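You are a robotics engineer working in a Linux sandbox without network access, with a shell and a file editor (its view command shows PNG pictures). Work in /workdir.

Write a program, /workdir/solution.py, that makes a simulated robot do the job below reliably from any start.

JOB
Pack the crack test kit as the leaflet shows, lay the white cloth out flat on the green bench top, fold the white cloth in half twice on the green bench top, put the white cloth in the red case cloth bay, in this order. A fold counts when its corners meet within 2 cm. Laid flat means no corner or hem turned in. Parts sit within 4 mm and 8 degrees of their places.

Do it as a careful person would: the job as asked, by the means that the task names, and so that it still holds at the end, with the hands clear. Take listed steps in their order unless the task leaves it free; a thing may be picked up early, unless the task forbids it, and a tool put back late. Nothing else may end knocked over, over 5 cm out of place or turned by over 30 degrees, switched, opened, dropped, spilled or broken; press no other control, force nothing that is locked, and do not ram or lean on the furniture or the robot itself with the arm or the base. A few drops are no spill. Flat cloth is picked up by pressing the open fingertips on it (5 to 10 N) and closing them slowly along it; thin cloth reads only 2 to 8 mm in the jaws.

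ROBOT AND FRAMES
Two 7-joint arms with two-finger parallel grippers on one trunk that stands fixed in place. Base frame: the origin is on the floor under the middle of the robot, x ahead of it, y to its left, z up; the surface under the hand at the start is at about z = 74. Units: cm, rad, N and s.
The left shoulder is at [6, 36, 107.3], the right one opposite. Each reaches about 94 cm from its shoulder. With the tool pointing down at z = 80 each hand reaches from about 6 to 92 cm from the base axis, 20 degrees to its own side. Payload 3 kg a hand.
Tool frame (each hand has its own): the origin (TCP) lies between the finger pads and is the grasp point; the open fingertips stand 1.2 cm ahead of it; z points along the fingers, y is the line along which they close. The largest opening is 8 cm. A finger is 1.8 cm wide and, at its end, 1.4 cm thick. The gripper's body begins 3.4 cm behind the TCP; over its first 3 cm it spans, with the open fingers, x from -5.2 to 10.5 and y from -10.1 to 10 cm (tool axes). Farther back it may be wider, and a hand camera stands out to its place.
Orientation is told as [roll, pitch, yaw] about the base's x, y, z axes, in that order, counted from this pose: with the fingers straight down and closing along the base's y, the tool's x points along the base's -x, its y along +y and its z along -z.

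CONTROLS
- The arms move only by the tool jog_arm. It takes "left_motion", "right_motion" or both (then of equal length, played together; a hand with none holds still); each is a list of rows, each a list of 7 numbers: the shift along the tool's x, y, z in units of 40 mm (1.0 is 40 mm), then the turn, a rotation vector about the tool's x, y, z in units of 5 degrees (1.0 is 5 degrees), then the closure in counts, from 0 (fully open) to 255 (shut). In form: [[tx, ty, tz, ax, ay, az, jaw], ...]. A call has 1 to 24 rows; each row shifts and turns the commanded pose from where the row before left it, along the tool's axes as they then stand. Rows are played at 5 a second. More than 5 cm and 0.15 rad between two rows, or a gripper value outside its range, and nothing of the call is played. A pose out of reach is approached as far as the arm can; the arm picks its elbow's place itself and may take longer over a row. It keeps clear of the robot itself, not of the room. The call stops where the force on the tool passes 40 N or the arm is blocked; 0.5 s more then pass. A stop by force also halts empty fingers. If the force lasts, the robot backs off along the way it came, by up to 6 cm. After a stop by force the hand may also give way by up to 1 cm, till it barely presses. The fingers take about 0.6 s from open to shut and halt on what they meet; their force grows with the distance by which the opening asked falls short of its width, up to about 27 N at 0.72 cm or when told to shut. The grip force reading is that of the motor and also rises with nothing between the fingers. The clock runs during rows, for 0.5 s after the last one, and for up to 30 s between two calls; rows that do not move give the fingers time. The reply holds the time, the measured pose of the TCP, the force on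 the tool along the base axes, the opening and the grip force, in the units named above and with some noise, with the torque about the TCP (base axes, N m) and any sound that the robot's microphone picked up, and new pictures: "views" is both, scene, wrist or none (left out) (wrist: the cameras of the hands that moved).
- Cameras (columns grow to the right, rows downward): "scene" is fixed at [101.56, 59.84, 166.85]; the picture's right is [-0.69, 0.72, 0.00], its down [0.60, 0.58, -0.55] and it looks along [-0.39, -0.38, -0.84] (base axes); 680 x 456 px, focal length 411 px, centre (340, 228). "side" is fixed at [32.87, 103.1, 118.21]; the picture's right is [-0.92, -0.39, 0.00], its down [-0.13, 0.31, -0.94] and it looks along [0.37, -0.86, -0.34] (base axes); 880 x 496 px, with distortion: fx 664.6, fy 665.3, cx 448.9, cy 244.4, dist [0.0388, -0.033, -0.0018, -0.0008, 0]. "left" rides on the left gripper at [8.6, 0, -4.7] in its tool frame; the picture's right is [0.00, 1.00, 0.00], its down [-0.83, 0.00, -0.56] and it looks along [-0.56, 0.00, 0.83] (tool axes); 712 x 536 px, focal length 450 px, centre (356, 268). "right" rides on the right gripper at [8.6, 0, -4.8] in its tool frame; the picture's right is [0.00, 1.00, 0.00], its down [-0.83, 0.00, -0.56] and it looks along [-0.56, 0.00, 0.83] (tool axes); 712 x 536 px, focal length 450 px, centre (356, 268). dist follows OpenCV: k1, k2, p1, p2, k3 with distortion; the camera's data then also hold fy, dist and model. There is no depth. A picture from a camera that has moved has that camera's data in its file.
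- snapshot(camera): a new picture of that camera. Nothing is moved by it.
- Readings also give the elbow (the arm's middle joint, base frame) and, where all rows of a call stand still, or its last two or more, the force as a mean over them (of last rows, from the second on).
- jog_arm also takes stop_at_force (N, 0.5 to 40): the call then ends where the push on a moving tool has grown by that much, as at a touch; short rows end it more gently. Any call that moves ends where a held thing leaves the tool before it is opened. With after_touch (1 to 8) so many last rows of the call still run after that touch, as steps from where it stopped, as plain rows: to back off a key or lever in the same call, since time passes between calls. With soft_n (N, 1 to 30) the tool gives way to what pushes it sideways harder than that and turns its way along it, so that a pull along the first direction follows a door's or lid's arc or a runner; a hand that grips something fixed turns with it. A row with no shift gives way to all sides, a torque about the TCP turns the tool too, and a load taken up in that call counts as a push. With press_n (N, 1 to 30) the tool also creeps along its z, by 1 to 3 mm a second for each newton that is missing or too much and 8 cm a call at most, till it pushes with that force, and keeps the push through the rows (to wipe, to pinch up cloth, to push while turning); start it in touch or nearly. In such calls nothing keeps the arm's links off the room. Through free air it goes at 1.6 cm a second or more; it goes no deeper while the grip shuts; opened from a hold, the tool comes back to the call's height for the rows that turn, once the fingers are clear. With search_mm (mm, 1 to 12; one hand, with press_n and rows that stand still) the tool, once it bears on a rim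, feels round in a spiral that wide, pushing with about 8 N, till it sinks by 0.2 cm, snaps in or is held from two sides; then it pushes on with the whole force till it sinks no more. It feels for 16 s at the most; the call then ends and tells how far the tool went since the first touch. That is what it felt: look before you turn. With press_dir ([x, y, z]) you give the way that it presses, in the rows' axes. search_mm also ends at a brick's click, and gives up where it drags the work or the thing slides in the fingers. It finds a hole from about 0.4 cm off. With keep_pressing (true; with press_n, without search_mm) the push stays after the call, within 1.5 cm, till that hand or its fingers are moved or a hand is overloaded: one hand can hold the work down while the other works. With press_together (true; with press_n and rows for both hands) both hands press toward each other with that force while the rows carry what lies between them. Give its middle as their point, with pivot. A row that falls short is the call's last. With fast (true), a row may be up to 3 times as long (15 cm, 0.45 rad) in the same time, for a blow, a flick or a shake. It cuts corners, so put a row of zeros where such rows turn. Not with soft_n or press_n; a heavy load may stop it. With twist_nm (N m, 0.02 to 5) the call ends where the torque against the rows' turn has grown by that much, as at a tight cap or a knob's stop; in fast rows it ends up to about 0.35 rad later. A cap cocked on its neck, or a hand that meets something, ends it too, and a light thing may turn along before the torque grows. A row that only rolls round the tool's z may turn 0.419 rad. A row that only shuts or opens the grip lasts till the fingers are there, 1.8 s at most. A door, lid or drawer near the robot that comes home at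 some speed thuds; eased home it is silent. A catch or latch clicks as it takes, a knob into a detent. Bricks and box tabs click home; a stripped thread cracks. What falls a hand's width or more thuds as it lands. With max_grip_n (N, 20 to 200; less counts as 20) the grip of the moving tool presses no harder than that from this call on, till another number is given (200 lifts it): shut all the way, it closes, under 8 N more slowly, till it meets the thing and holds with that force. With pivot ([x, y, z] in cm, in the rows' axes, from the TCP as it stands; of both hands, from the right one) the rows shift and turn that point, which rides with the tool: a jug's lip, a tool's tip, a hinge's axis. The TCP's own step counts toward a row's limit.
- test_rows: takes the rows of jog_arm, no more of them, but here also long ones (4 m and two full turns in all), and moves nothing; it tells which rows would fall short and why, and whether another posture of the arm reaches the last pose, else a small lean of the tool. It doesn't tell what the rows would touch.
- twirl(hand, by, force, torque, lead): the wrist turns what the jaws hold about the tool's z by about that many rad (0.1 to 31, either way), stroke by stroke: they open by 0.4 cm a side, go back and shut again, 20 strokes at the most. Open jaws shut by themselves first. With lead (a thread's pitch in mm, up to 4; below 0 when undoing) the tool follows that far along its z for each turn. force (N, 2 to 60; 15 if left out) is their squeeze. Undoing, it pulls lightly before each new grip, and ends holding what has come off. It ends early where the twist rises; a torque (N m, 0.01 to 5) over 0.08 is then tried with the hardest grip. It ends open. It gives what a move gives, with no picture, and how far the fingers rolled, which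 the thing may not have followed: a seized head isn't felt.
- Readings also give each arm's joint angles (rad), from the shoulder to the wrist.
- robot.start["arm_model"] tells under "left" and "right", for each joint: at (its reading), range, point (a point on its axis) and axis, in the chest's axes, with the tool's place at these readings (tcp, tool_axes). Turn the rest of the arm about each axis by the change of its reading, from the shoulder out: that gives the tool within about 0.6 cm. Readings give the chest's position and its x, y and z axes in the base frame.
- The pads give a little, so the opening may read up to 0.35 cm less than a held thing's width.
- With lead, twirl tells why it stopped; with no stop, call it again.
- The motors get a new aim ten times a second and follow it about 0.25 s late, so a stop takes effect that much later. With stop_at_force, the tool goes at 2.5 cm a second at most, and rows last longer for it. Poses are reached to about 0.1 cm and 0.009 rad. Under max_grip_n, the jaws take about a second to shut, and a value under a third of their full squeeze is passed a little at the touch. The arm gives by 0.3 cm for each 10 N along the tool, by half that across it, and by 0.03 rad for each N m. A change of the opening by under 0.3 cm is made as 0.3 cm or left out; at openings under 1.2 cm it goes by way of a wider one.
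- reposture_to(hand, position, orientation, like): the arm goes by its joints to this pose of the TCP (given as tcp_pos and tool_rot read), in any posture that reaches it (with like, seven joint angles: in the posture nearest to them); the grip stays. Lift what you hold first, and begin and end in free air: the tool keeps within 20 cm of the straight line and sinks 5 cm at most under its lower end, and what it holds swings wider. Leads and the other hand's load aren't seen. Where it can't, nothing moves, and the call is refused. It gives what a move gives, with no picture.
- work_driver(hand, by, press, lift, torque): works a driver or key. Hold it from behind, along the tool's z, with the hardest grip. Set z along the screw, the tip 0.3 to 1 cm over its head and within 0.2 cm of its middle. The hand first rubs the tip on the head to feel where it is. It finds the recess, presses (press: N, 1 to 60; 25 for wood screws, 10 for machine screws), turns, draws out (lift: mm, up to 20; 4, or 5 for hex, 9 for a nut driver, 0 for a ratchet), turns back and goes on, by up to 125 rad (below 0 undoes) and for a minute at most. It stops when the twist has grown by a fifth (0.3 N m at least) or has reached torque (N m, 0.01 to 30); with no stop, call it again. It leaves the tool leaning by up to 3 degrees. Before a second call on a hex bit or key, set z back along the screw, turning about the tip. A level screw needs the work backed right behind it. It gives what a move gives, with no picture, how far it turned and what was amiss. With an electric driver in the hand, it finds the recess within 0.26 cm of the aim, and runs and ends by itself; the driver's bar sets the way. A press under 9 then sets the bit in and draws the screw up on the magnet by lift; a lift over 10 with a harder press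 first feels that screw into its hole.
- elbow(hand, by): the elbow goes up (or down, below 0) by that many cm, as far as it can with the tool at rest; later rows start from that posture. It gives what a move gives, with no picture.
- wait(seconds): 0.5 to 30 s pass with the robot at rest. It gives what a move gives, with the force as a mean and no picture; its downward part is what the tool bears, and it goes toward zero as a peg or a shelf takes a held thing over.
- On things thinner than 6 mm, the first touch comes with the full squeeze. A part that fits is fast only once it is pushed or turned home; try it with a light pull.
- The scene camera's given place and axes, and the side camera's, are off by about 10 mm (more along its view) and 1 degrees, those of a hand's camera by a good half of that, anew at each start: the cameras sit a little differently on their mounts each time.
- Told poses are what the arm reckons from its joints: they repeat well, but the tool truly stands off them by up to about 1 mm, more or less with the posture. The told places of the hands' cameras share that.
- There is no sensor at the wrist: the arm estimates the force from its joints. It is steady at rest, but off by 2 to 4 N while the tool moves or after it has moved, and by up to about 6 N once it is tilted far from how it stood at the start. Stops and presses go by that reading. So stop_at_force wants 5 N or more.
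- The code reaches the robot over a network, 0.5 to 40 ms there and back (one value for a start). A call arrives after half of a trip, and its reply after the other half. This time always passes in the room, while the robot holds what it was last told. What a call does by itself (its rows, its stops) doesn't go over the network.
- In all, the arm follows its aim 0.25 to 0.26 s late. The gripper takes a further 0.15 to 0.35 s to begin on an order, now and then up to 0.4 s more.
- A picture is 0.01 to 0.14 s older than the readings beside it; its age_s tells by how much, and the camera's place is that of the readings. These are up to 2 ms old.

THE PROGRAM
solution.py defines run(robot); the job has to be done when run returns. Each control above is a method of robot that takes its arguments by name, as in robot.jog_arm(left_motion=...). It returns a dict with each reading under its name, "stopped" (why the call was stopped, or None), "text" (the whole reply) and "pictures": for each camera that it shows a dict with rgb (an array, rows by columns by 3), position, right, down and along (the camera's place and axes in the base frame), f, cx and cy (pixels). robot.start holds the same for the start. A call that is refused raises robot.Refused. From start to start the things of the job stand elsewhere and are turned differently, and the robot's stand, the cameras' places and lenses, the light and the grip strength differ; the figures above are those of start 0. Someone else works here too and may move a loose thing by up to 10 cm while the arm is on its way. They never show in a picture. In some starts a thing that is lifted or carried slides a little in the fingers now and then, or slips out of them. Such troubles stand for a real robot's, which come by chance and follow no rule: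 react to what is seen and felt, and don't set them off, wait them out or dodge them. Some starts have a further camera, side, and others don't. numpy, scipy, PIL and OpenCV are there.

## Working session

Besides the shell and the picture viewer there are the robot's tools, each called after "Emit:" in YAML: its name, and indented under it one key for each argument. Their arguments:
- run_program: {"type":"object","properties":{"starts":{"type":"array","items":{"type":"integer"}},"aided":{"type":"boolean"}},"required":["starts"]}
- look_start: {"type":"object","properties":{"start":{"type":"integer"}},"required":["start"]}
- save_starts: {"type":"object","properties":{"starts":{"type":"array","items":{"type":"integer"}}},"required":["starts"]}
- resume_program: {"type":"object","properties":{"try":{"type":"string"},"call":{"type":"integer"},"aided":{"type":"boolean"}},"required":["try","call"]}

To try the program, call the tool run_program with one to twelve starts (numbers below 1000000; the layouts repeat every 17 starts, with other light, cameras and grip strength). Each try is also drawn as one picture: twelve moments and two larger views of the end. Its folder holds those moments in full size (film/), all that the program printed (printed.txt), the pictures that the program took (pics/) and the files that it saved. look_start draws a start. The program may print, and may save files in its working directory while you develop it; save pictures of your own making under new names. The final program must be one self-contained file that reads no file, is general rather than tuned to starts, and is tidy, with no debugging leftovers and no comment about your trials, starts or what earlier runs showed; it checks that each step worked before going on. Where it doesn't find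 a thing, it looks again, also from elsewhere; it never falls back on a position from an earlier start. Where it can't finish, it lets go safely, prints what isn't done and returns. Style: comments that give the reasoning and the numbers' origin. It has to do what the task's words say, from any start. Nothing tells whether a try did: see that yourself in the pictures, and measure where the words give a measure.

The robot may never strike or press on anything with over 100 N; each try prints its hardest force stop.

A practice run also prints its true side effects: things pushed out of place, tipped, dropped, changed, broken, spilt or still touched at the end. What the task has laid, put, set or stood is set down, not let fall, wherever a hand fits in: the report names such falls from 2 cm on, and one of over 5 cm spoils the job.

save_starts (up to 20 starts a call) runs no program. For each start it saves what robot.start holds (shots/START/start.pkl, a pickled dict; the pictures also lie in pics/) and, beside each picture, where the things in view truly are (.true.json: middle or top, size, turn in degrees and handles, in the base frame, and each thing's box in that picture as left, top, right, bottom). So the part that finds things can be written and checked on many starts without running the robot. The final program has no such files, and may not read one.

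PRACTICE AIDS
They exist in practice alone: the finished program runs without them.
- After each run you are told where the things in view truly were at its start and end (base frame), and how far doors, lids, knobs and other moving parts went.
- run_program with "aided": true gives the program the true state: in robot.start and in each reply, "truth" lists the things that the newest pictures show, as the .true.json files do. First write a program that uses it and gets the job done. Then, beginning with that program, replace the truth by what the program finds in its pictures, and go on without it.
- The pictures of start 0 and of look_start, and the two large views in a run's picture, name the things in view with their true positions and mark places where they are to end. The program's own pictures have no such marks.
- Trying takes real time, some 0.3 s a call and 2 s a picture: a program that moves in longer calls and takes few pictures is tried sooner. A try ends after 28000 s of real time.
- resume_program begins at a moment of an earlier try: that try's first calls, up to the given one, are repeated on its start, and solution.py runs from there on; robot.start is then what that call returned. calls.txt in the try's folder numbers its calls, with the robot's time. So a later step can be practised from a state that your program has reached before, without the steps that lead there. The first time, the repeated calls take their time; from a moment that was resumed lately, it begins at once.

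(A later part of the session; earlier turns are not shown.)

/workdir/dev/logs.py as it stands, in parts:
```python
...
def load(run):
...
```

```bash
cd /workdir && cat dev/logs.py && python3 - <<'E'
import sys; sys.path.insert(0,'dev')
from logs import *
L=load('048_start2')
for i in (12,13,14,15):
    print(i, L[i]['reply']['text'][:700] if 'reply' in L[i] else L[i]); print()
E
```

```text
import pickle,glob,cv2,numpy as np,os
def load(run):
    L=pickle.load(open(f'/workdir/runs/{run}/log.pkl','rb'))
    F=sorted(glob.glob(f'/workdir/runs/{run}/pics/*.png'),key=lambda f:int(os.path.basename(f).split('_')[0]))
    F0=[f for f in F if os.path.basename(f).startswith('000_')]; F=[f for f in F if f not in F0]
    for i,(n,k,e) in enumerate(L):
        for c,p in e['pictures'].items():
            if i==0: p['file']=([f for f in F0 if f.endswith(f'_{c}.png')]+[None])[0]
            else:
                j=next(j for j,f in enumerate(F) if f.endswith(f'_{c}.png')); p['file']=F.pop(j)
    return L
def pic(p): return dict(p,rgb=cv2.imread(p['file'])[...,::-1].copy())
12 ('jog_arm', {'left_motion': [[0.0, 0.0, 0.0, 0.0, 0.0, 0.0, 0.0], [-0.5400485437713716, -0.7623373861417022, 0.15972222222222143, -0.027390368703529226, -0.01624154155700403, 1.014816855558292, 7.791666666666667], [-0.6051476459636566, -0.7119760882270121, 0.15877117051955894, -0.02606122146131923, -0.01872764006127388, 1.014772255944363, 15.583333333333334], [-0.6655007413813354, -0.6560384854844202, 0.15825352127124553, -0.02473207770201534, -0.021213606857123698, 1.0147198251324456, 23.375000000000004], [-0.7206328609761247, -0.5949682515851984, 0.15818649593932285, -0.023402939705576973, -0.02369941423055031, 1.0146595635481244, 31.166666666666668], [-0.7701100052359545, -0.5292492532784132, 0.1585803138799681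, -0.022073809751953326, -0.026185034469049136, 1.0145914717192033, 38.958333333333336], [-0.8135425506864492, -0.45940171838307187, 0.15943803680367902, -0.020744690121079334, -0.028670439861996015, 1.0145155502757024, 46.75000000000001], [-0.8505883078592034, -0.3859781196449356, 0.1607554972594246, -0.01941558309287211, -0.03115560270102951, 1.0144317999498587, 54.54166666666667], [-0.8809552067053411, -0.30955880719931583, 0.16252131206285095, -0.018086490947226582, -0.033640495280432774, 1.0143402215760928, 62.333333333333336], [-0.9044035883617723, -0.23074742433748305, 0.16471698069875618, -0.016757415964012288, -0.03612508989751552, 1.0142408160910379, 70.125], [-0.9207480852717034, -0.15016614295372518, 0.16731706783660832, -0.015428360423068268, -0.03860935885299617, 1.014133584533496, 77.91666666666667], [-0.9298590748971644, -0.06845075643941301, 0.17028946821458865, -0.014099326604200577, -0.041093274451383256, 1.01401852804443, 85.70833333333334], [-0.9316636956130734, 0.013754331120772026, 0.17359575128025373, -0.012770316787177275, -0.04357680900135782, 1.0138956478669618, 93.50000000000001], [-0.9261464168140419, 0.0958011798153285, 0.17719158213371414, -0.011441333251725019, -0.046059934816155126, 1.0137649453463573, 101.29166666666667], [-0.913349158769218, 0.1770434127347412, 0.18102721451026837, -0.010112378277525234, -0.048542624213945736, 1.013626421929988, 109.08333333333334], [-0.8933709612996575, 0.25684129851476234, 0.18504805077146408, -0.008783454144209876, -0.051024849518218084, 1.0134800791673277, 116.87500000000001], [-0.8663672038989673, 0.3345667775176918, 0.1891952631549212, -0.0074545631313578204, -0.05350658305815968, 1.0133259187099415, 124.66666666666667], [-0.8325483834434805, 0.4096083920631454, 0.19340646987016766, -0.006125707518490165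, -0.0559877971690384, 1.0131639423114551, 132.45833333333334], [-0.7921784591154101, 0.48137608192077896, 0.19761645902778205, -0.004796889585068071, -0.058468464192584634, 1.0129941518275218, 140.25], [0.02062614174112723, -0.038562031279235374, 0.8739064778455953, 0.0, 0.0, 0.0, 140.25], [0.020626141741127674, -0.03856203127923539, 0.8739064778455953, 0.0, 0.0, 0.0, 140.25], [0.020626141741127674, -0.03856203127923539, 0.8739064778455953, 0.0, 0.0, 0.0, 140.25]]}, {'stopped': None, 'text': "t: 266.6\nleft_tcp_pos: [71.5, 1.91, 99.62]\nleft_tool_rot: [0.038, -0.028, -1.459]\nleft_wrist_force: [-0.1, -0.5, 0.9]\nleft_moment: [0.04, 0.2, 0.27]\nleft_width: 3.8\nleft_grip_force: 0.0\nleft_joint angles: [2.857, -1.241, -1.67, 1.258, -1.248, 1.539, -0.499]\nleft_elbow: [37.3, 36.6, 116.81]\nleft hand out of reach, approached as far as the arm can: row 18 (row 18: joint 1 at its end (1 is at the shoulder); short by 2.1 cm and 0.052 rad)\nright_tcp_pos: [74.61, -17.88, 88.05]\nright_tool_rot: [-0.007, -0.003, 1.548]\nright_wrist_force: [0.0, 0.6, 0.7]\nright_moment: [-0.06, 0.17, -0.28]\nright_width: 3.59\nright_grip_force: 0.0\nright_joint angles: [0.058, 0.723, 0.25, 1.531, -0.206, 0.908, -1.175]\nright_elbow: [32.7, -32.39, 125.69]\nleft joints allow a turn about the tool's z of: [3.142, -2.443]\nchest position: [0.01, -0.0, 107.3]\nchest axes: [[1.0, 0.0, 0.0], [0.0, 1.0, -0.0001], [0.0, 0.0001, 1.0]]", 't': 266.6, 'left_tcp_pos': [71.5, 1.91, 99.62], 'left_tool_rot': [0.038, -0.028, -1.459], 'left_wrist_force': [-0.1, -0.5, 0.9], 'left_moment': [0.04, 0.2, 0.27], 'left_width': 3.8, 'left_grip_force': 0.0, 'left_joint angles': [2.857, -1.241, -1.67, 1.258, -1.248, 1.539, -0.499], 'left_elbow': [37.3, 36.6, 116.81], 'left hand out of reach, approached as far as the arm can':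 'row 18 (row 18: joint 1 at its end (1 is at the shoulder); short by 2.1 cm and 0.052 rad)', 'right_tcp_pos': [74.61, -17.88, 88.05], 'right_tool_rot': [-0.007, -0.003, 1.548], 'right_wrist_force': [0.0, 0.6, 0.7], 'right_moment': [-0.06, 0.17, -0.28], 'right_width': 3.59, 'right_grip_force': 0.0, 'right_joint angles': [0.058, 0.723, 0.25, 1.531, -0.206, 0.908, -1.175], 'right_elbow': [32.7, -32.39, 125.69], "left joints allow a turn about the tool's z of": [3.142, -2.443], 'chest position': [0.01, -0.0, 107.3], 'chest axes': [[1.0, 0.0, 0.0], [0.0, 1.0, -0.0001], [0.0, 0.0001, 1.0]], 'truth': [{'name': 'blue cleaner can', 'centre': [67.4, 40.4, 81.9], 'size': [5.2, 5.2, 15.0], 'yaw': 62.0, 'tilt': 0, 'foot_top_z': [74.4, 89.4]}, {'name': 'red dye can', 'centre': [67.4, 30.9, 81.9], 'size': [5.2, 5.2, 15.0], 'yaw': -28.0, 'tilt': 0, 'foot_top_z': [74.4, 89.4]}, {'name': 'white developer can', 'centre': [67.4, 21.4, 81.9], 'size': [5.2, 5.2, 15.0], 'yaw': -134.0, 'tilt': 0, 'foot_top_z': [74.4, 89.4]}, {'name': 'inspection torch', 'centre': [59.6, 18.5, 80.0], 'size': [3.2, 3.2, 11.2], 'yaw': 122.0, 'tilt': 0, 'foot_top_z': [74.4, 85.6]}, {'name': 'stand magnifier', 'centre': [53.3, 18.7, 76.7], 'size': [3.7, 3.7, 4.6], 'yaw': -54.0, 'tilt': 0, 'foot_top_z': [74.4, 79.0]}, {'name': 'brass block brush', 'centre': [44.7, 18.7, 76.4], 'size': [2.6, 8.0, 4.0], 'yaw': -90.0, 'tilt': 0, 'foot_top_z': [74.4, 78.4]}, {'name': 'white cloth', 'centre': [59.1, -10.9, 74.2], 'corners': [[78.1, -1.6, 74.1], [40.9, -1.6, 75.5], [39.8, -18.7, 74.1], [77.3, -19.9, 74.1]], 'top_z': 75.6, 'own_corners': [[40.4, -19.1, 74.3], [77.5, -19.6, 74.3], [77.3, -19.9, 74.1], [39.8, -18.7, 74.1]], 'lies_open': 0.51}, {'name': 'green bench top', 'top': [65.5, 0.0, 74.0], 'size': [138.0, 61.0], 'yaw':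 -90.0}, {'name': 'red case cloth bay', 'top': [50.9, 33.9, 74.4], 'size': [22.5, 23.0], 'yaw': -90.0}, {'name': 'red case', 'centre': [55.5, 30.0, 76.4], 'size': [31.0, 33.0, 4.8], 'yaw': -90.0, 'tilt': 0, 'foot_top_z': [74.0, 78.8]}, {'name': 'test kit leaflet', 'centre': [86.1, 32.7, 87.3], 'size': [42.0, 19.3, 26.5], 'yaw': -89.0, 'tilt': 0, 'foot_top_z': [74.0, 100.5]}], 'pictures': {}})

13 ('jog_arm', {'left_motion': [[-0.19965594376303228, 0.08286353262485963, 0.9011432824566435, -0.001626254981699948, -0.014954561382376923, 0.2701754947973166, 129.86111111111111], [-0.19647235842241859, 0.08740564639858467, 0.901413857109647, -0.0015317602815088645, -0.015130977668743734, 0.2701636060070121, 131.9388888888889], [-0.193168354939056, 0.091878471101403, 0.9016830982301496, -0.0014372663076916174, -0.01530738342441523, 0.27015156904916077, 134.01666666666668], [-0.18974560512011376, 0.09627919626777827, 0.9019506628077529, -0.0013427730717739286, -0.01548377850956116, 0.27013938393362547, 136.09444444444446], [-0.18620584704546267, 0.10060505213618914, 0.9022162060429134, -0.0012482805852830476, -0.015660162784360304, 0.27012705067039094, 138.17222222222222], [-0.1825508840958504, 0.10485331119072076, 0.9024793816392024, -0.0011537888597443705, -0.015836536109002323, 0.2701145692696262, 140.25]], 'right_motion': [[9.15933995315757e-17, 2.747801985947272e-16, 0.4125000000000014, 0.0, 0.0, 0.0, 140.25], [9.159339953157492e-17, 2.747801985947248e-16, 0.41249999999999787, 0.0, 0.0, 0.0, 140.25], [9.15933995315757e-17, 2.747801985947272e-16, 0.4125000000000014, 0.0, 0.0, 0.0, 140.25], [9.15933995315757e-17, 2.747801985947272e-16, 0.4125000000000014, 0.0, 0.0, 0.0, 140.25], [9.159339953157492e-17, 2.747801985947248e-16, 0.41249999999999787, 0.0, 0.0, 0.0, 140.25], [9.15933995315757e-17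, 2.747801985947272e-16, 0.4125000000000014, 0.0, 0.0, 0.0, 140.25]]}, {'stopped': None, 'text': "t: 267.5\nleft_tcp_pos: [71.67, 1.86, 98.71]\nleft_tool_rot: [0.036, -0.026, -1.459]\nleft_wrist_force: [0.1, -0.2, 0.7]\nleft_moment: [-0.06, 0.28, 0.11]\nleft_width: 3.8\nleft_grip_force: 0.1\nleft_joint angles: [2.859, -1.349, -1.56, 1.251, -1.384, 1.609, -0.482]\nleft_elbow: [37.9, 36.71, 114.3]\nleft hand out of reach, approached as far as the arm can: row 1 (row 1: joint 1 at its end (1 is at the shoulder); short by 2.8 cm and 0.017 rad)\nright_tcp_pos: [74.56, -17.94, 86.32]\nright_tool_rot: [-0.002, -0.002, 1.548]\nright_wrist_force: [-1.5, 0.1, 0.4]\nright_moment: [0.12, 0.01, -0.19]\nright_width: 3.59\nright_grip_force: 0.0\nright_joint angles: [0.059, 0.75, 0.244, 1.527, -0.213, 0.887, -1.173]\nright_elbow: [33.21, -32.41, 124.89]\nleft joints allow a turn about the tool's z of: [3.142, -2.443]\nright joints allow a turn about the tool's z of: [3.665, -2.793]\nchest position: [0.01, -0.01, 107.3]\nchest axes: [[1.0, 0.0, 0.0], [0.0, 1.0, 0.0], [0.0, 0.0, 1.0]]", 't': 267.5, 'left_tcp_pos': [71.67, 1.86, 98.71], 'left_tool_rot': [0.036, -0.026, -1.459], 'left_wrist_force': [0.1, -0.2, 0.7], 'left_moment': [-0.06, 0.28, 0.11], 'left_width': 3.8, 'left_grip_force': 0.1, 'left_joint angles': [2.859, -1.349, -1.56, 1.251, -1.384, 1.609, -0.482], 'left_elbow': [37.9, 36.71, 114.3], 'left hand out of reach, approached as far as the arm can': 'row 1 (row 1: joint 1 at its end (1 is at the shoulder); short by 2.8 cm and 0.017 rad)', 'right_tcp_pos': [74.56, -17.94, 86.32], 'right_tool_rot': [-0.002, -0.002, 1.548], 'right_wrist_force': [-1.5, 0.1, 0.4], 'right_moment': [0.12, 0.01, -0.19], 'right_width': 3.59, 'right_grip_force': 0.0, 'right_joint angles': [0.059, 0.75, 0.244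, 1.527, -0.213, 0.887, -1.173], 'right_elbow': [33.21, -32.41, 124.89], "left joints allow a turn about the tool's z of": [3.142, -2.443], "right joints allow a turn about the tool's z of": [3.665, -2.793], 'chest position': [0.01, -0.01, 107.3], 'chest axes': [[1.0, 0.0, 0.0], [0.0, 1.0, 0.0], [0.0, 0.0, 1.0]], 'truth': [{'name': 'blue cleaner can', 'centre': [67.4, 40.4, 81.9], 'size': [5.2, 5.2, 15.0], 'yaw': 62.0, 'tilt': 0, 'foot_top_z': [74.4, 89.4]}, {'name': 'red dye can', 'centre': [67.4, 30.9, 81.9], 'size': [5.2, 5.2, 15.0], 'yaw': -28.0, 'tilt': 0, 'foot_top_z': [74.4, 89.4]}, {'name': 'white developer can', 'centre': [67.4, 21.4, 81.9], 'size': [5.2, 5.2, 15.0], 'yaw': -134.0, 'tilt': 0, 'foot_top_z': [74.4, 89.4]}, {'name': 'inspection torch', 'centre': [59.6, 18.5, 80.0], 'size': [3.2, 3.2, 11.2], 'yaw': 122.0, 'tilt': 0, 'foot_top_z': [74.4, 85.6]}, {'name': 'stand magnifier', 'centre': [53.3, 18.7, 76.7], 'size': [3.7, 3.7, 4.6], 'yaw': -54.0, 'tilt': 0, 'foot_top_z': [74.4, 79.0]}, {'name': 'brass block brush', 'centre': [44.7, 18.7, 76.4], 'size': [2.6, 8.0, 4.0], 'yaw': -90.0, 'tilt': 0, 'foot_top_z': [74.4, 78.4]}, {'name': 'white cloth', 'centre': [59.1, -10.9, 74.2], 'corners': [[78.1, -1.6, 74.1], [40.9, -1.6, 75.5], [39.8, -18.7, 74.1], [77.3, -19.9, 74.1]], 'top_z': 75.6, 'own_corners': [[40.4, -19.1, 74.3], [77.5, -19.6, 74.3], [77.3, -19.9, 74.1], [39.8, -18.7, 74.1]], 'lies_open': 0.51}, {'name': 'green bench top', 'top': [65.5, 0.0, 74.0], 'size': [138.0, 61.0], 'yaw': -90.0}, {'name': 'red case cloth bay', 'top': [50.9, 33.9, 74.4], 'size': [22.5, 23.0], 'yaw': -90.0}, {'name': 'red case', 'centre': [55.5, 30.0, 76.4], 'size': [31.0, 33.0, 4.8], 'yaw': -90.0, 'tilt': 0, 'foot_top_z': [74.0, 78.8]}, {'name': 'test kit leaflet', 'centre': [86.1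, 32.7, 87.3], 'size': [42.0, 19.3, 26.5], 'yaw': -89.0, 'tilt': 0, 'foot_top_z': [74.0, 100.5]}], 'pictures': {}})

14 ('jog_arm', {'left_motion': [[-0.033635119554404055, 0.013698961067346997, 0.16842421470257776, -0.00028093859297116154, -0.0025446413271820777, 0.0460891919983064, 128.55333333333334], [-0.033542356815812885, 0.013829927247425787, 0.16843201094659524, -0.00027818875121774113, -0.0025497752931932013, 0.046088848744376985, 128.9077777777778], [-0.033448991221404864, 0.013960558344163465, 0.16843980140374584, -0.0002754389130100886, -0.0025549092076537507, 0.04608850475486364, 129.26222222222222], [-0.03335502412756925, 0.014090851942861889, 0.16844758578535993, -0.0002726890783579356, -0.0025600430704444234, 0.0460881600297807, 129.6166666666667], [-0.03326045690046558, 0.014220805634385693, 0.1684553638024775, -0.0002699392472705998, -0.002565176881447482, 0.04608781456913374, 129.97111111111116], [-0.03316529091600116, 0.01435041701518218, 0.16846313516580108, -0.00026718941975903795, -0.0025703106405440043, 0.046087468372929194, 130.32555555555558], [-0.033069527559809256, 0.01447968368734011, 0.16847089958573902, -0.0002644395958317441, -0.0025754443476158828, 0.04608712144117401, 130.68000000000004], [-0.03297316822722372, 0.014608603258593174, 0.1684786567724113, -0.0002616897754986317, -0.0025805780025446, 0.04608677377388708, 131.03444444444446], [-0.032876214323259996, 0.014737173342395484, 0.1684864064356262, -0.00025893995877032417, -0.0025857116052119653, 0.046086425371065394, 131.3888888888889], [-0.03277866726258962, 0.014865391557937629, 0.16849414828491832, -0.0002561901456557779, -0.0025908451554988725, 0.04608607623271999, 131.74333333333337], [-0.03268052846951935, 0.014993255530206502, 0.16850188202955665, -0.0002534403361650917, -0.002595978653287902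, 0.046085726358864765, 132.0977777777778], [-0.03258179937796526, 0.015120762889989946, 0.16850960737851506, -0.0002506905303079346, -0.002601112098459855, 0.04608537574949473, 132.45222222222225], [-0.03248248143143177, 0.01524791127394817, 0.1685173240405337, -0.0002479407280940574, -0.0026062454908965258, 0.0460850244046343, 132.80666666666667], [-0.03238257608298722, 0.015374698324633179, 0.16852503172407254, -0.0002451909295333434, -0.0026113788304797138, 0.046084672324280145, 133.16111111111113], [-0.0322820847952409, 0.015501121690546581, 0.16853273013735434, -0.00024244113463513014, -0.0026165121170909607, 0.04608431950845173, 133.51555555555555], [-0.032181009040317336, 0.01562717902614242, 0.16854041898837108, -0.00023969134340995165, -0.0026216453506115274, 0.04608396595714385, 133.87], [-0.032079350299834636, 0.01575286799189833, 0.16854809798485626, -0.0002369415558667579, -0.0026267785309231914, 0.04608361167037509, 134.22444444444446], [-0.03197711006487953, 0.015878186254351407, 0.16855576683434612, -0.00023419177201596358, -0.002631911657907824, 0.0460832566481489, 134.57888888888888], [-0.031874289835982395, 0.0160031314861062, 0.1685634252441316, -0.00023144199186675755, -0.0026370447314467563, 0.046082900890478964, 134.93333333333334], [-0.03177089112309383, 0.01612770136590644, 0.16857107292130294, -0.00022869221542931839, -0.0026421777514216227, 0.046082544397370084, 135.28777777777776], [-0.031666915445559565, 0.01625189357865127, 0.1685787095727558, -0.00022594244271338204, -0.002647310717713776, 0.04608218716882504, 135.64222222222222], [-0.03156236433209625, 0.016375705815455468, 0.16858633490516792, -0.00022319267372835006, -0.0026524436302055206, 0.0460818292048686, 135.99666666666664], [-0.0314572393207656, 0.016499135773649948, 0.1685939486250361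, -0.00022044290848446715, -0.0026575764887776824, 0.04608147050549201, 136.3511111111111], [-0.031351541958950055, 0.01662218115685452, 0.16860155043868558, -0.00021769314699117008, -0.002662709293312138, 0.0460811110707088, 136.70555555555558]], 'right_motion': [[1.6734979415305433e-17, 5.020493824591631e-17, 0.07536764705882248, 0.0, 0.0, 0.0, 140.25], [1.6734979415306222e-17, 5.0204938245918676e-17, 0.07536764705882604, 0.0, 0.0, 0.0, 140.25], [1.6734979415305433e-17, 5.020493824591631e-17, 0.07536764705882248, 0.0, 0.0, 0.0, 140.25], [1.6734979415305433e-17, 5.020493824591631e-17, 0.07536764705882248, 0.0, 0.0, 0.0, 140.25], [1.6734979415305433e-17, 5.020493824591631e-17, 0.07536764705882248, 0.0, 0.0, 0.0, 140.25], [1.6734979415306222e-17, 5.0204938245918676e-17, 0.07536764705882604, 0.0, 0.0, 0.0, 140.25], [1.6734979415305433e-17, 5.020493824591631e-17, 0.07536764705882248, 0.0, 0.0, 0.0, 140.25], [1.6734979415305433e-17, 5.020493824591631e-17, 0.07536764705882248, 0.0, 0.0, 0.0, 140.25], [1.6734979415306222e-17, 5.0204938245918676e-17, 0.07536764705882604, 0.0, 0.0, 0.0, 140.25], [1.6734979415305433e-17, 5.020493824591631e-17, 0.07536764705882248, 0.0, 0.0, 0.0, 140.25], [1.6734979415305433e-17, 5.020493824591631e-17, 0.07536764705882248, 0.0, 0.0, 0.0, 140.25], [1.6734979415306222e-17, 5.0204938245918676e-17, 0.07536764705882604, 0.0, 0.0, 0.0, 140.25], [1.6734979415305433e-17, 5.020493824591631e-17, 0.07536764705882248, 0.0, 0.0, 0.0, 140.25], [1.6734979415305433e-17, 5.020493824591631e-17, 0.07536764705882248, 0.0, 0.0, 0.0, 140.25], [1.6734979415305433e-17, 5.020493824591631e-17, 0.07536764705882248, 0.0, 0.0, 0.0, 140.25], [1.6734979415306222e-17, 5.0204938245918676e-17, 0.07536764705882604, 0.0, 0.0, 0.0, 140.25], [1.6734979415305433e-17, 5.020493824591631e-17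, 0.07536764705882248, 0.0, 0.0, 0.0, 140.25], [1.6734979415305433e-17, 5.020493824591631e-17, 0.07536764705882248, 0.0, 0.0, 0.0, 140.25], [1.6734979415306222e-17, 5.0204938245918676e-17, 0.07536764705882604, 0.0, 0.0, 0.0, 140.25], [1.6734979415305433e-17, 5.020493824591631e-17, 0.07536764705882248, 0.0, 0.0, 0.0, 140.25], [1.6734979415305433e-17, 5.020493824591631e-17, 0.07536764705882248, 0.0, 0.0, 0.0, 140.25], [1.6734979415305433e-17, 5.020493824591631e-17, 0.07536764705882248, 0.0, 0.0, 0.0, 140.25], [1.6734979415306222e-17, 5.0204938245918676e-17, 0.07536764705882604, 0.0, 0.0, 0.0, 140.25], [1.6734979415305433e-17, 5.020493824591631e-17, 0.07536764705882248, 0.0, 0.0, 0.0, 140.25]]}, {'stopped': None, 'text': "t: 268.4\nleft_tcp_pos: [71.86, 1.81, 98.11]\nleft_tool_rot: [0.036, -0.026, -1.459]\nleft_wrist_force: [0.3, -0.7, 0.3]\nleft_moment: [0.01, 0.04, 0.22]\nleft_width: 3.8\nleft_grip_force: 0.0\nleft_joint angles: [2.862, -1.356, -1.567, 1.246, -1.389, 1.602, -0.485]\nleft_elbow: [37.99, 36.61, 114.0]\nleft hand out of reach, approached as far as the arm can: row 2 (row 2: joint 1 at its end (1 is at the shoulder); short by 0.7 cm and 0.0 rad)\nright_tcp_pos: [74.58, -17.91, 85.7]\nright_tool_rot: [-0.002, -0.002, 1.548]\nright_wrist_force: [-1.1, -0.5, 1.6]\nright_moment: [0.06, -0.14, -0.06]\nright_width: 3.59\nright_grip_force: 0.1\nright_joint angles: [0.061, 0.761, 0.241, 1.527, -0.215, 0.876, -1.171]\nright_elbow: [33.4, -32.31, 124.68]\nleft joints allow a turn about the tool's z of: [3.142, -2.443]\nright joints allow a turn about the tool's z of: [3.665, -2.793]\nchest position: [0.01, -0.01, 107.3]\nchest axes: [[1.0, 0.0, 0.0], [0.0, 1.0, 0.0], [0.0, 0.0, 1.0]]", 't': 268.4, 'left_tcp_pos': [71.86, 1.81, 98.11], 'left_tool_rot': [0.036, -0.026, -1.459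], 'left_wrist_force': [0.3, -0.7, 0.3], 'left_moment': [0.01, 0.04, 0.22], 'left_width': 3.8, 'left_grip_force': 0.0, 'left_joint angles': [2.862, -1.356, -1.567, 1.246, -1.389, 1.602, -0.485], 'left_elbow': [37.99, 36.61, 114.0], 'left hand out of reach, approached as far as the arm can': 'row 2 (row 2: joint 1 at its end (1 is at the shoulder); short by 0.7 cm and 0.0 rad)', 'right_tcp_pos': [74.58, -17.91, 85.7], 'right_tool_rot': [-0.002, -0.002, 1.548], 'right_wrist_force': [-1.1, -0.5, 1.6], 'right_moment': [0.06, -0.14, -0.06], 'right_width': 3.59, 'right_grip_force': 0.1, 'right_joint angles': [0.061, 0.761, 0.241, 1.527, -0.215, 0.876, -1.171], 'right_elbow': [33.4, -32.31, 124.68], "left joints allow a turn about the tool's z of": [3.142, -2.443], "right joints allow a turn about the tool's z of": [3.665, -2.793], 'chest position': [0.01, -0.01, 107.3], 'chest axes': [[1.0, 0.0, 0.0], [0.0, 1.0, 0.0], [0.0, 0.0, 1.0]], 'truth': [{'name': 'blue cleaner can', 'centre': [67.4, 40.4, 81.9], 'size': [5.2, 5.2, 15.0], 'yaw': 62.0, 'tilt': 0, 'foot_top_z': [74.4, 89.4]}, {'name': 'red dye can', 'centre': [67.4, 30.9, 81.9], 'size': [5.2, 5.2, 15.0], 'yaw': -28.0, 'tilt': 0, 'foot_top_z': [74.4, 89.4]}, {'name': 'white developer can', 'centre': [67.4, 21.4, 81.9], 'size': [5.2, 5.2, 15.0], 'yaw': -134.0, 'tilt': 0, 'foot_top_z': [74.4, 89.4]}, {'name': 'inspection torch', 'centre': [59.6, 18.5, 80.0], 'size': [3.2, 3.2, 11.2], 'yaw': 122.0, 'tilt': 0, 'foot_top_z': [74.4, 85.6]}, {'name': 'stand magnifier', 'centre': [53.3, 18.7, 76.7], 'size': [3.7, 3.7, 4.6], 'yaw': -54.0, 'tilt': 0, 'foot_top_z': [74.4, 79.0]}, {'name': 'brass block brush', 'centre': [44.7, 18.7, 76.4], 'size': [2.6, 8.0, 4.0], 'yaw': -90.0, 'tilt': 0, 'foot_top_z': [74.4, 78.4]}, {'name': 'white cloth',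 'centre': [59.1, -10.9, 74.2], 'corners': [[78.1, -1.6, 74.1], [40.9, -1.6, 75.5], [39.8, -18.7, 74.1], [77.3, -19.9, 74.1]], 'top_z': 75.6, 'own_corners': [[40.4, -19.1, 74.3], [77.5, -19.6, 74.3], [77.3, -19.9, 74.1], [39.8, -18.7, 74.1]], 'lies_open': 0.51}, {'name': 'green bench top', 'top': [65.5, 0.0, 74.0], 'size': [138.0, 61.0], 'yaw': -90.0}, {'name': 'red case cloth bay', 'top': [50.9, 33.9, 74.4], 'size': [22.5, 23.0], 'yaw': -90.0}, {'name': 'red case', 'centre': [55.5, 30.0, 76.4], 'size': [31.0, 33.0, 4.8], 'yaw': -90.0, 'tilt': 0, 'foot_top_z': [74.0, 78.8]}, {'name': 'test kit leaflet', 'centre': [86.1, 32.7, 87.3], 'size': [42.0, 19.3, 26.5], 'yaw': -89.0, 'tilt': 0, 'foot_top_z': [74.0, 100.5]}], 'pictures': {}})

15 ('jog_arm', {'left_motion': [[0.0, 0.0, 0.0, 0.0, 0.0, 0.0, 128.55333333333334], [0.0, 0.0, 0.0, 0.0, 0.0, 0.0, 128.55333333333334], [0.0, 0.0, 0.0, 0.0, 0.0, 0.0, 128.55333333333334], [0.0, 0.0, 0.0, 0.0, 0.0, 0.0, 128.55333333333334], [0.0, 0.0, 0.0, 0.0, 0.0, 0.0, 128.55333333333334], [0.0, 0.0, 0.0, 0.0, 0.0, 0.0, 128.55333333333334], [0.0, 0.0, 0.0, 0.0, 0.0, 0.0, 128.55333333333334], [0.0, 0.0, 0.0, 0.0, 0.0, 0.0, 128.55333333333334], [0.0, 0.0, 0.0, 0.0, 0.0, 0.0, 128.55333333333334], [0.0, 0.0, 0.0, 0.0, 0.0, 0.0, 128.55333333333334], [0.0, 0.0, 0.0, 0.0, 0.0, 0.0, 128.55333333333334], [0.0, 0.0, 0.0, 0.0, 0.0, 0.0, 128.55333333333334], [0.0, 0.0, 0.0, 0.0, 0.0, 0.0, 128.55333333333334]], 'right_motion': [[0.0, 0.0, 0.0, 0.0, 0.0, 0.0, 140.25], [0.0, 0.0, 0.0, 0.0, 0.0, 0.0, 140.25], [0.0, 0.0, 0.0, 0.0, 0.0, 0.0, 140.25], [0.0, 0.0, 0.0, 0.0, 0.0, 0.0, 140.25], [0.0, 0.0, 0.0, 0.0, 0.0, 0.0, 140.25], [0.0, 0.0, 0.0, 0.0, 0.0, 0.0, 140.25], [0.0, 0.0, 0.0, 0.0, 0.0, 0.0, 140.25], [0.0, 0.0, 0.0, 0.0, 0.0, 0.0, 140.25], [0.0, 0.0, 0.0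, 0.0, 0.0, 0.0, 140.25], [0.0, 0.0, 0.0, 0.0, 0.0, 0.0, 140.25], [0.0, 0.0, 0.0, 0.0, 0.0, 0.0, 140.25], [0.0, 0.0, 0.0, 0.0, 0.0, 0.0, 140.25], [0.0, 0.0, 0.0, 0.0, 0.0, 0.0, 140.25]], 'press_n': 10}, {'stopped': None, 'text': "t: 271.5\nleft_tcp_pos: [72.0, 1.76, 93.44]\nleft_tool_rot: [0.036, -0.026, -1.459]\nleft_wrist_force: [-0.3, -1.3, 1.0]\nleft_mean force: [0.02, -1.49, 0.83]\nleft_moment: [-0.08, 0.13, 0.2]\nleft_width: 3.8\nleft_grip_force: 0.0\nleft_joint angles: [2.854, -1.403, -1.618, 1.274, -1.417, 1.536, -0.475]\nleft_elbow: [38.31, 37.02, 112.18]\nright_tcp_pos: [74.65, -17.91, 81.83]\nright_tool_rot: [-0.002, -0.002, 1.548]\nright_wrist_force: [0.1, 0.9, 1.1]\nright_mean force: [-0.67, -0.64, 1.06]\nright_moment: [-0.09, 0.12, -0.19]\nright_width: 3.59\nright_grip_force: 0.0\nright_joint angles: [0.07, 0.831, 0.229, 1.513, -0.23, 0.822, -1.164]\nright_elbow: [34.48, -32.11, 122.72]\nleft joints allow a turn about the tool's z of: [3.142, -2.443]\nright joints allow a turn about the tool's z of: [3.665, -2.793]\nchest position: [0.01, -0.01, 107.3]\nchest axes: [[1.0, 0.0, 0.0], [0.0, 1.0, 0.0], [0.0, 0.0, 1.0]]", 't': 271.5, 'left_tcp_pos': [72.0, 1.76, 93.44], 'left_tool_rot': [0.036, -0.026, -1.459], 'left_wrist_force': [-0.3, -1.3, 1.0], 'left_mean force': [0.02, -1.49, 0.83], 'left_moment': [-0.08, 0.13, 0.2], 'left_width': 3.8, 'left_grip_force': 0.0, 'left_joint angles': [2.854, -1.403, -1.618, 1.274, -1.417, 1.536, -0.475], 'left_elbow': [38.31, 37.02, 112.18], 'right_tcp_pos': [74.65, -17.91, 81.83], 'right_tool_rot': [-0.002, -0.002, 1.548], 'right_wrist_force': [0.1, 0.9, 1.1], 'right_mean force': [-0.67, -0.64, 1.06], 'right_moment': [-0.09, 0.12, -0.19], 'right_width': 3.59, 'right_grip_force': 0.0, 'right_joint angles': [0.07, 0.831, 0.229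, 1.513, -0.23, 0.822, -1.164], 'right_elbow': [34.48, -32.11, 122.72], "left joints allow a turn about the tool's z of": [3.142, -2.443], "right joints allow a turn about the tool's z of": [3.665, -2.793], 'chest position': [0.01, -0.01, 107.3], 'chest axes': [[1.0, 0.0, 0.0], [0.0, 1.0, 0.0], [0.0, 0.0, 1.0]], 'truth': [{'name': 'blue cleaner can', 'centre': [67.4, 40.4, 81.9], 'size': [5.2, 5.2, 15.0], 'yaw': 62.0, 'tilt': 0, 'foot_top_z': [74.4, 89.4]}, {'name': 'red dye can', 'centre': [67.4, 30.9, 81.9], 'size': [5.2, 5.2, 15.0], 'yaw': -28.0, 'tilt': 0, 'foot_top_z': [74.4, 89.4]}, {'name': 'white developer can', 'centre': [67.4, 21.4, 81.9], 'size': [5.2, 5.2, 15.0], 'yaw': -134.0, 'tilt': 0, 'foot_top_z': [74.4, 89.4]}, {'name': 'inspection torch', 'centre': [59.6, 18.5, 80.0], 'size': [3.2, 3.2, 11.2], 'yaw': 122.0, 'tilt': 0, 'foot_top_z': [74.4, 85.6]}, {'name': 'stand magnifier', 'centre': [53.3, 18.7, 76.7], 'size': [3.7, 3.7, 4.6], 'yaw': -54.0, 'tilt': 0, 'foot_top_z': [74.4, 79.0]}, {'name': 'brass block brush', 'centre': [44.7, 18.7, 76.4], 'size': [2.6, 8.0, 4.0], 'yaw': -90.0, 'tilt': 0, 'foot_top_z': [74.4, 78.4]}, {'name': 'white cloth', 'centre': [59.1, -10.9, 74.2], 'corners': [[78.1, -1.6, 74.1], [40.9, -1.6, 75.5], [39.8, -18.7, 74.1], [77.3, -19.9, 74.1]], 'top_z': 75.6, 'own_corners': [[40.4, -19.1, 74.3], [77.5, -19.6, 74.3], [77.3, -19.9, 74.1], [39.8, -18.7, 74.1]], 'lies_open': 0.51}, {'name': 'green bench top', 'top': [65.5, 0.0, 74.0], 'size': [138.0, 61.0], 'yaw': -90.0}, {'name': 'red case cloth bay', 'top': [50.9, 33.9, 74.4], 'size': [22.5, 23.0], 'yaw': -90.0}, {'name': 'red case', 'centre': [55.5, 30.0, 76.4], 'size': [31.0, 33.0, 4.8], 'yaw': -90.0, 'tilt': 0, 'foot_top_z': [74.0, 78.8]}, {'name': 'test kit leaflet', 'centre': [86.1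, 32.7, 87.3], 'size': [42.0, 19.3, 26.5], 'yaw': -89.0, 'tilt': 0, 'foot_top_z': [74.0, 100.5]}], 'pictures': {}})
```

```bash
cd /workdir && cat dev/m1_motion.py dev/m2_room.py
```

```text
import math
from dataclasses import dataclass, replace

import cv2
import numpy as np
from scipy import ndimage
from scipy.optimize import least_squares
from scipy.spatial.transform import Rotation

BENCH_Z = 74.0
HANDS = ("left", "right")
OTHER = {"left": "right", "right": "left"}
SHOULDER = {"left": np.array([6.0, 36.0, 107.3]), "right": np.array([6.0, -36.0, 107.3])}
TOOL_DOWN = np.diag([-1.0, 1.0, -1.0])
UP = np.array([0.0, 0.0, 1.0])
FINGERTIP = 1.2


class Unfinished(Exception):
    """A step cannot be completed."""


def unit(v):
    v = np.asarray(v, float)
    return v / np.maximum(np.linalg.norm(v, axis=-1, keepdims=True), 1e-9)


def heading(angle):
    return np.array([math.cos(angle), math.sin(angle)])


def wrap(angle, period=2 * math.pi):
    return (angle + period / 2) % period - period / 2


def at(xy, z):
    return np.array([xy[0], xy[1], z], float)


def turn_z(angle):
    c, s = math.cos(angle), math.sin(angle)
    return np.array([[c, -s, 0.0], [s, c, 0.0], [0.0, 0.0, 1.0]])


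@dataclass(frozen=True)
class Pose:
    """A tool pose: place of the TCP, heading, forward tilt of the fingers, sideways roll, opening."""
    p: np.ndarray
    yaw: float = 0.0
    tilt: float = 0.0
    roll: float = 0.0
    gap: float = 8.0

    @property
    def axes(self):
        angles = np.stack(np.broadcast_arrays(self.roll, -self.tilt, self.yaw), -1)
        return Rotation.from_euler("xyz", angles).as_matrix() @ TOOL_DOWN

    def but(self, **changes):
        return replace(self, **changes)

    def moved(self, by):
        return replace(self, p=self.p + by)

    def at_height(self, z):
        return replace(self, p=at(self.p, z))

    def toward(self, other, share):
        return Pose(*(a + (b - a) * share for a, b in zip(
            (self.p, self.yaw, self.tilt, self.roll, self.gap),
            (other.p, other.yaw, other.tilt, other.roll, other.gap))))


class Arms:
    def __init__(self, robot):
        self.robot = robot
        self.reply = robot.start
        self.aim = {}
        for hand in HANDS:
            self.aim[hand] = Pose(np.zeros(3))
            gap = 0.0 if self.reply[hand + "_grip_force"] > 5 else min(8.0, self.width(hand) + 0.02)
            self.aim[hand] = self.measured(hand).but(gap=gap)

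    def width(self, hand):
        return self.reply[hand + "_width"]

    def force(self, hand):
        return np.array(self.reply.get(hand + "_mean force", self.reply[hand + "_wrist_force"]), float)

    def measured(self, hand):
        roll, pitch, yaw = self.reply[hand + "_tool_rot"]
        aim = self.aim[hand]
        return Pose(np.array(self.reply[hand + "_tcp_pos"], float), aim.yaw + wrap(yaw - aim.yaw), -pitch, roll, aim.gap)

    def _steps(self, paths, step, turn):
        now = {hand: self.aim[hand] for hand in paths}
        steps = []
        for goals in zip(*paths.values()):
            goals = dict(zip(paths, goals))
            count = 1
            for hand, goal in goals.items():
                a = now[hand]
                angle = math.hypot(abs(goal.yaw - a.yaw) + abs(goal.roll - a.roll), goal.tilt - a.tilt)
                count = max(count, math.ceil(np.linalg.norm(goal.p - a.p) / step - 1e-6), math.ceil(angle / turn))
            steps += [{hand: now[hand].toward(goals[hand], i / count) for hand in goals} for i in range(1, count + 1)]
            now = goals
        return steps

    def _rows(self, hand, steps):
        rows, before = [], self.aim[hand]
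        for poses in steps:
            pose, axes = poses[hand], before.axes
            turn = Rotation.from_matrix(axes.T @ pose.axes).as_rotvec(degrees=True)
            closure = min(255.0, max(0.0, 255 * (1 - pose.gap / 8)))
            rows.append([float(v) for v in (*(axes.T @ (pose.p - before.p) / 4), *(turn / 5), closure)])
            before = pose
        return rows

    def _follow(self, hand, now):
        """Where the arm fell short or crept, later rows count from where it is. Errors under 0.25 cm
        and 0.013 rad are only the joints' friction, and the command itself is still the aim."""
        aim = self.aim[hand]
        if np.linalg.norm(aim.p - now.p) > 0.25:
            aim = aim.but(p=now.p)
        if Rotation.from_matrix(aim.axes.T @ now.axes).magnitude() > 0.013:
            aim = now.but(p=aim.p)
        self.aim[hand] = aim

    def play(self, paths, step=4.0, turn=0.13, **options):
        """Moves the hands through their lists of poses, in step. Returns why it stopped, or None."""
        steps = self._steps(paths, step, turn)
        for first in range(0, len(steps), 24):
            chunk = steps[first:first + 24]
            lines = {hand: [self.aim[hand]] + [poses[hand] for poses in chunk] for hand in paths}
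            self.reply = self.robot.jog_arm(**{hand + "_motion": self._rows(hand, chunk) for hand in paths}, **options)
            stopped = self.reply["stopped"]
            if "press_n" not in options and any(np.linalg.norm(self.measured(hand).p - line[-1].p) > 2.0 for hand, line in lines.items()):
                stopped = stopped or "the arm fell short"
            for hand, line in lines.items():
                self.aim[hand] = line[-1]
                now = self.measured(hand)
                if stopped:
                    fine = [a.toward(b, s) for a, b in zip(line, line[1:]) for s in np.linspace(0, 1, 11)]
                    self.aim[hand] = min(fine, key=lambda q: np.linalg.norm(q.p - now.p) + 5 * abs(q.yaw - now.yaw) + 5 * abs(q.tilt - now.tilt))
                self._follow(hand, now)
            if stopped:
                return stopped
        return None

    def would_reach(self, paths):
        steps = self._steps(paths, 400.0, 10.0)
        return "fall short" not in self.robot.test_rows(**{hand + "_motion": self._rows(hand, steps) for hand in paths})["text"]

    def move(self, hand, *poses, **options):
        return self.play({hand: list(poses)}, **options)

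    def set_gap(self, hand, gap, **options):
        self.aim[hand] = self.aim[hand].but(gap=gap)
        return self.move(hand, self.aim[hand], **options)


# ---------------------------------------------------------------- reach and clearance

@dataclass(frozen=True)
class Column:
    """An obstacle that stands on the bench: a box with rounded corners, up to the height top."""
    middle: np.ndarray
    top: float
    half: tuple = (0.0, 0.0)
    radius: float = 0.0
    yaw: float = 0.0

    def distance(self, points):
        local = np.abs((points[..., :2] - self.middle) @ turn_z(self.yaw)[:2, :2]) - self.half
        beside = np.linalg.norm(np.maximum(local, 0), axis=-1) + np.minimum(local.max(-1), 0) - self.radius
        above = points[..., 2] - self.top
        return np.hypot(np.maximum(beside, 0), np.maximum(above, 0)) + np.minimum(np.maximum(beside, above), 0)


def lattice(*axes):
    return np.stack(np.meshgrid(*axes, indexing="ij"), -1).reshape(-1, len(axes))


# The rigid part of the hand in the tool frame: body, connector, camera with its bracket.
HAND_POINTS = np.vstack([lattice([-1.7, 1.7], np.linspace(-10.3, 10.3, 11), [-3.4]),
                         lattice([-2.4, 2.4], np.linspace(-10.3, 10.3, 11), [-5.5, -9.5]),
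                         lattice([-3.2, 3.2], np.linspace(-10.0, 10.0, 7), [-13.0]),
                         lattice([-5.2, -3.6], [-1.5, 0.0, 1.5], [-4.0, -6.3, -8.6]),
                         lattice([7.4, 9.2, 11.1], [-2.1, 0.0, 2.1], [-4.7, -6.7, -8.8]),
                         lattice([4.8], [-2.0, 2.0], [-7.0])])


def finger_points(gap):
    section = np.array([[0.0, 1.2], [1.4, 1.2], [1.4, -0.3], [2.0, -1.5], [2.6, -2.7]])
    return np.array([[x, side * (gap / 2 + y), z] for x in (-0.9, 0.9) for side in (-1, 1) for y, z in section])


def dot(a, b):
    return (a * b).sum(-1)


class Postures:
    """How an arm stands, elbow up, for each of a list of tool poses (link lengths from arm_model)."""

    def __init__(self, hand, poses):
        p, yaw, tilt, roll = (np.array(v) for v in zip(*((q.p, q.yaw, q.tilt, q.roll) for q in poses)))
        self.p, self.axes, self.gap = p, Pose(p, yaw, tilt, roll).axes, max(q.gap for q in poses)
        fingers = self.axes[..., 2]
        flange = p - 20.7 * fingers
        wrist = flange + 8.8 * unit(SHOULDER[hand] - flange)
        for _ in range(3):
            span = np.linalg.norm(wrist - SHOULDER[hand], axis=-1)
            line = unit(wrist - SHOULDER[hand])
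            left = unit(np.cross(UP, line))
            # Upper arm (32.7) and forearm (39.3) form a triangle; the forearm's axis is 0.21 rad steeper.
            drop = np.arccos(np.clip((39.3 ** 2 + span ** 2 - 32.7 ** 2) / (78.6 * span), -1, 1))[:, None] + 0.21
            forearm = np.cos(drop) * line - np.sin(drop) * np.cross(line, left)
            hinge = np.cross(forearm, fingers)
            # The wrist's hinge is square to forearm and fingers. It stays level when they are in line.
            level = np.abs(dot(fingers, left)) < 0.15
            across = unit(np.where(level[:, None], left - dot(left, fingers)[:, None] * fingers, hinge))
            wrist = flange - 8.8 * np.cross(fingers, across)
        twist = yaw + wrap(np.arctan2(-dot(across, self.axes[..., 0]), dot(across, self.axes[..., 1])) - yaw)
        twist *= 1 if hand == "left" else -1
        bend = np.arctan2(dot(hinge, across), dot(forearm, fingers))
        # Margins in cm (a rad counts 10): elbow stretched or folded, the last joint's ends, wrist bent
        # too far either way, and a hinge that stands on end.
        self.elbow_spare = np.minimum(71.3 - span, span - 27.0)
        self.spare = np.min([self.elbow_spare, 10 * (1.9 - twist), 10 * (twist + 3.45), 10 * (2.25 - bend),
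                             10 * (bend - np.where(level, -0.3, 0.3)), 10 * dot(across, left) - 2], axis=0)
        # Balls that cover the wrist, its housing (13 cm to the arm's left) and the forearm.
        back, side, self.radii = np.array([(0, 0, 5.6), (0, 4, 5.3), (0, 8.5, 5.0), (7, 8, 4.2), (14, 7, 4.0),
                                           (20, 3, 5.5), (27, 0, 6.0)]).T
        self.balls = wrist[:, None] - back[:, None] * forearm[:, None] + side[:, None] * across[:, None]

    def clearance(self, columns, load=None):
        """The least distance of the arm, and of a load's points (tool frame), from the obstacles.
        These are solid down to the bench, so a clear pose can also be reached straight from above."""
        local = np.vstack([HAND_POINTS, finger_points(self.gap)] + ([] if load is None else [load]))
        points = np.concatenate([self.p[:, None] + local @ self.axes.transpose(0, 2, 1), self.balls], 1)
        radii = np.r_[np.zeros(len(local)), self.radii]
        over_bench = points[:, :len(HAND_POINTS), 2].min(1) - BENCH_Z
        return np.min([over_bench] + [(column.distance(points) - radii).min(1) for column in columns], axis=0)


def between(a, b):
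    count = math.ceil(max(np.linalg.norm(b.p - a.p) / 2.0, abs(b.yaw - a.yaw) / 0.2, abs(b.tilt - a.tilt) / 0.2, 1))
    return [a.toward(b, i / count) for i in range(count + 1)]


def route(hand, start, goal, columns, load=None, margin=1.5):
    """Up, across and down: the lowest way that clears everything by the margin."""
    options = []
    for z in np.arange(min(start.p[2], goal.p[2]), max(start.p[2], goal.p[2], 120.0) + 1, 1.5):
        ends = [q.at_height(max(z, q.p[2])) for q in (start, goal)]
        options.append((Postures(hand, between(*ends)).clearance(columns, load).min(), ends))
        if options[-1][0] >= margin:
            break
    return max(options, key=lambda option: option[0])[1] + [goal]


CAMERA_PLACE = np.array([8.6, 0.0, -4.75])
CAMERA_AXIS = np.array([-0.556, 0.0, 0.831])
CAMERA_SLANT = 0.59


def looking(hand, xy, distance, yaw):
    """The pose from which the hand's camera sees xy in its middle, as steeply as the arm allows."""
    poses = [Pose(np.zeros(3), yaw, slant - CAMERA_SLANT) for slant in sorted(np.arange(-0.4, 0.91, 0.05), key=abs)]
    poses = [q.but(p=at(xy, BENCH_Z) - q.axes @ (CAMERA_PLACE + distance * CAMERA_AXIS)) for q in poses]
    return poses[np.argmax(np.minimum(Postures(hand, poses).spare, 1.0))]
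```

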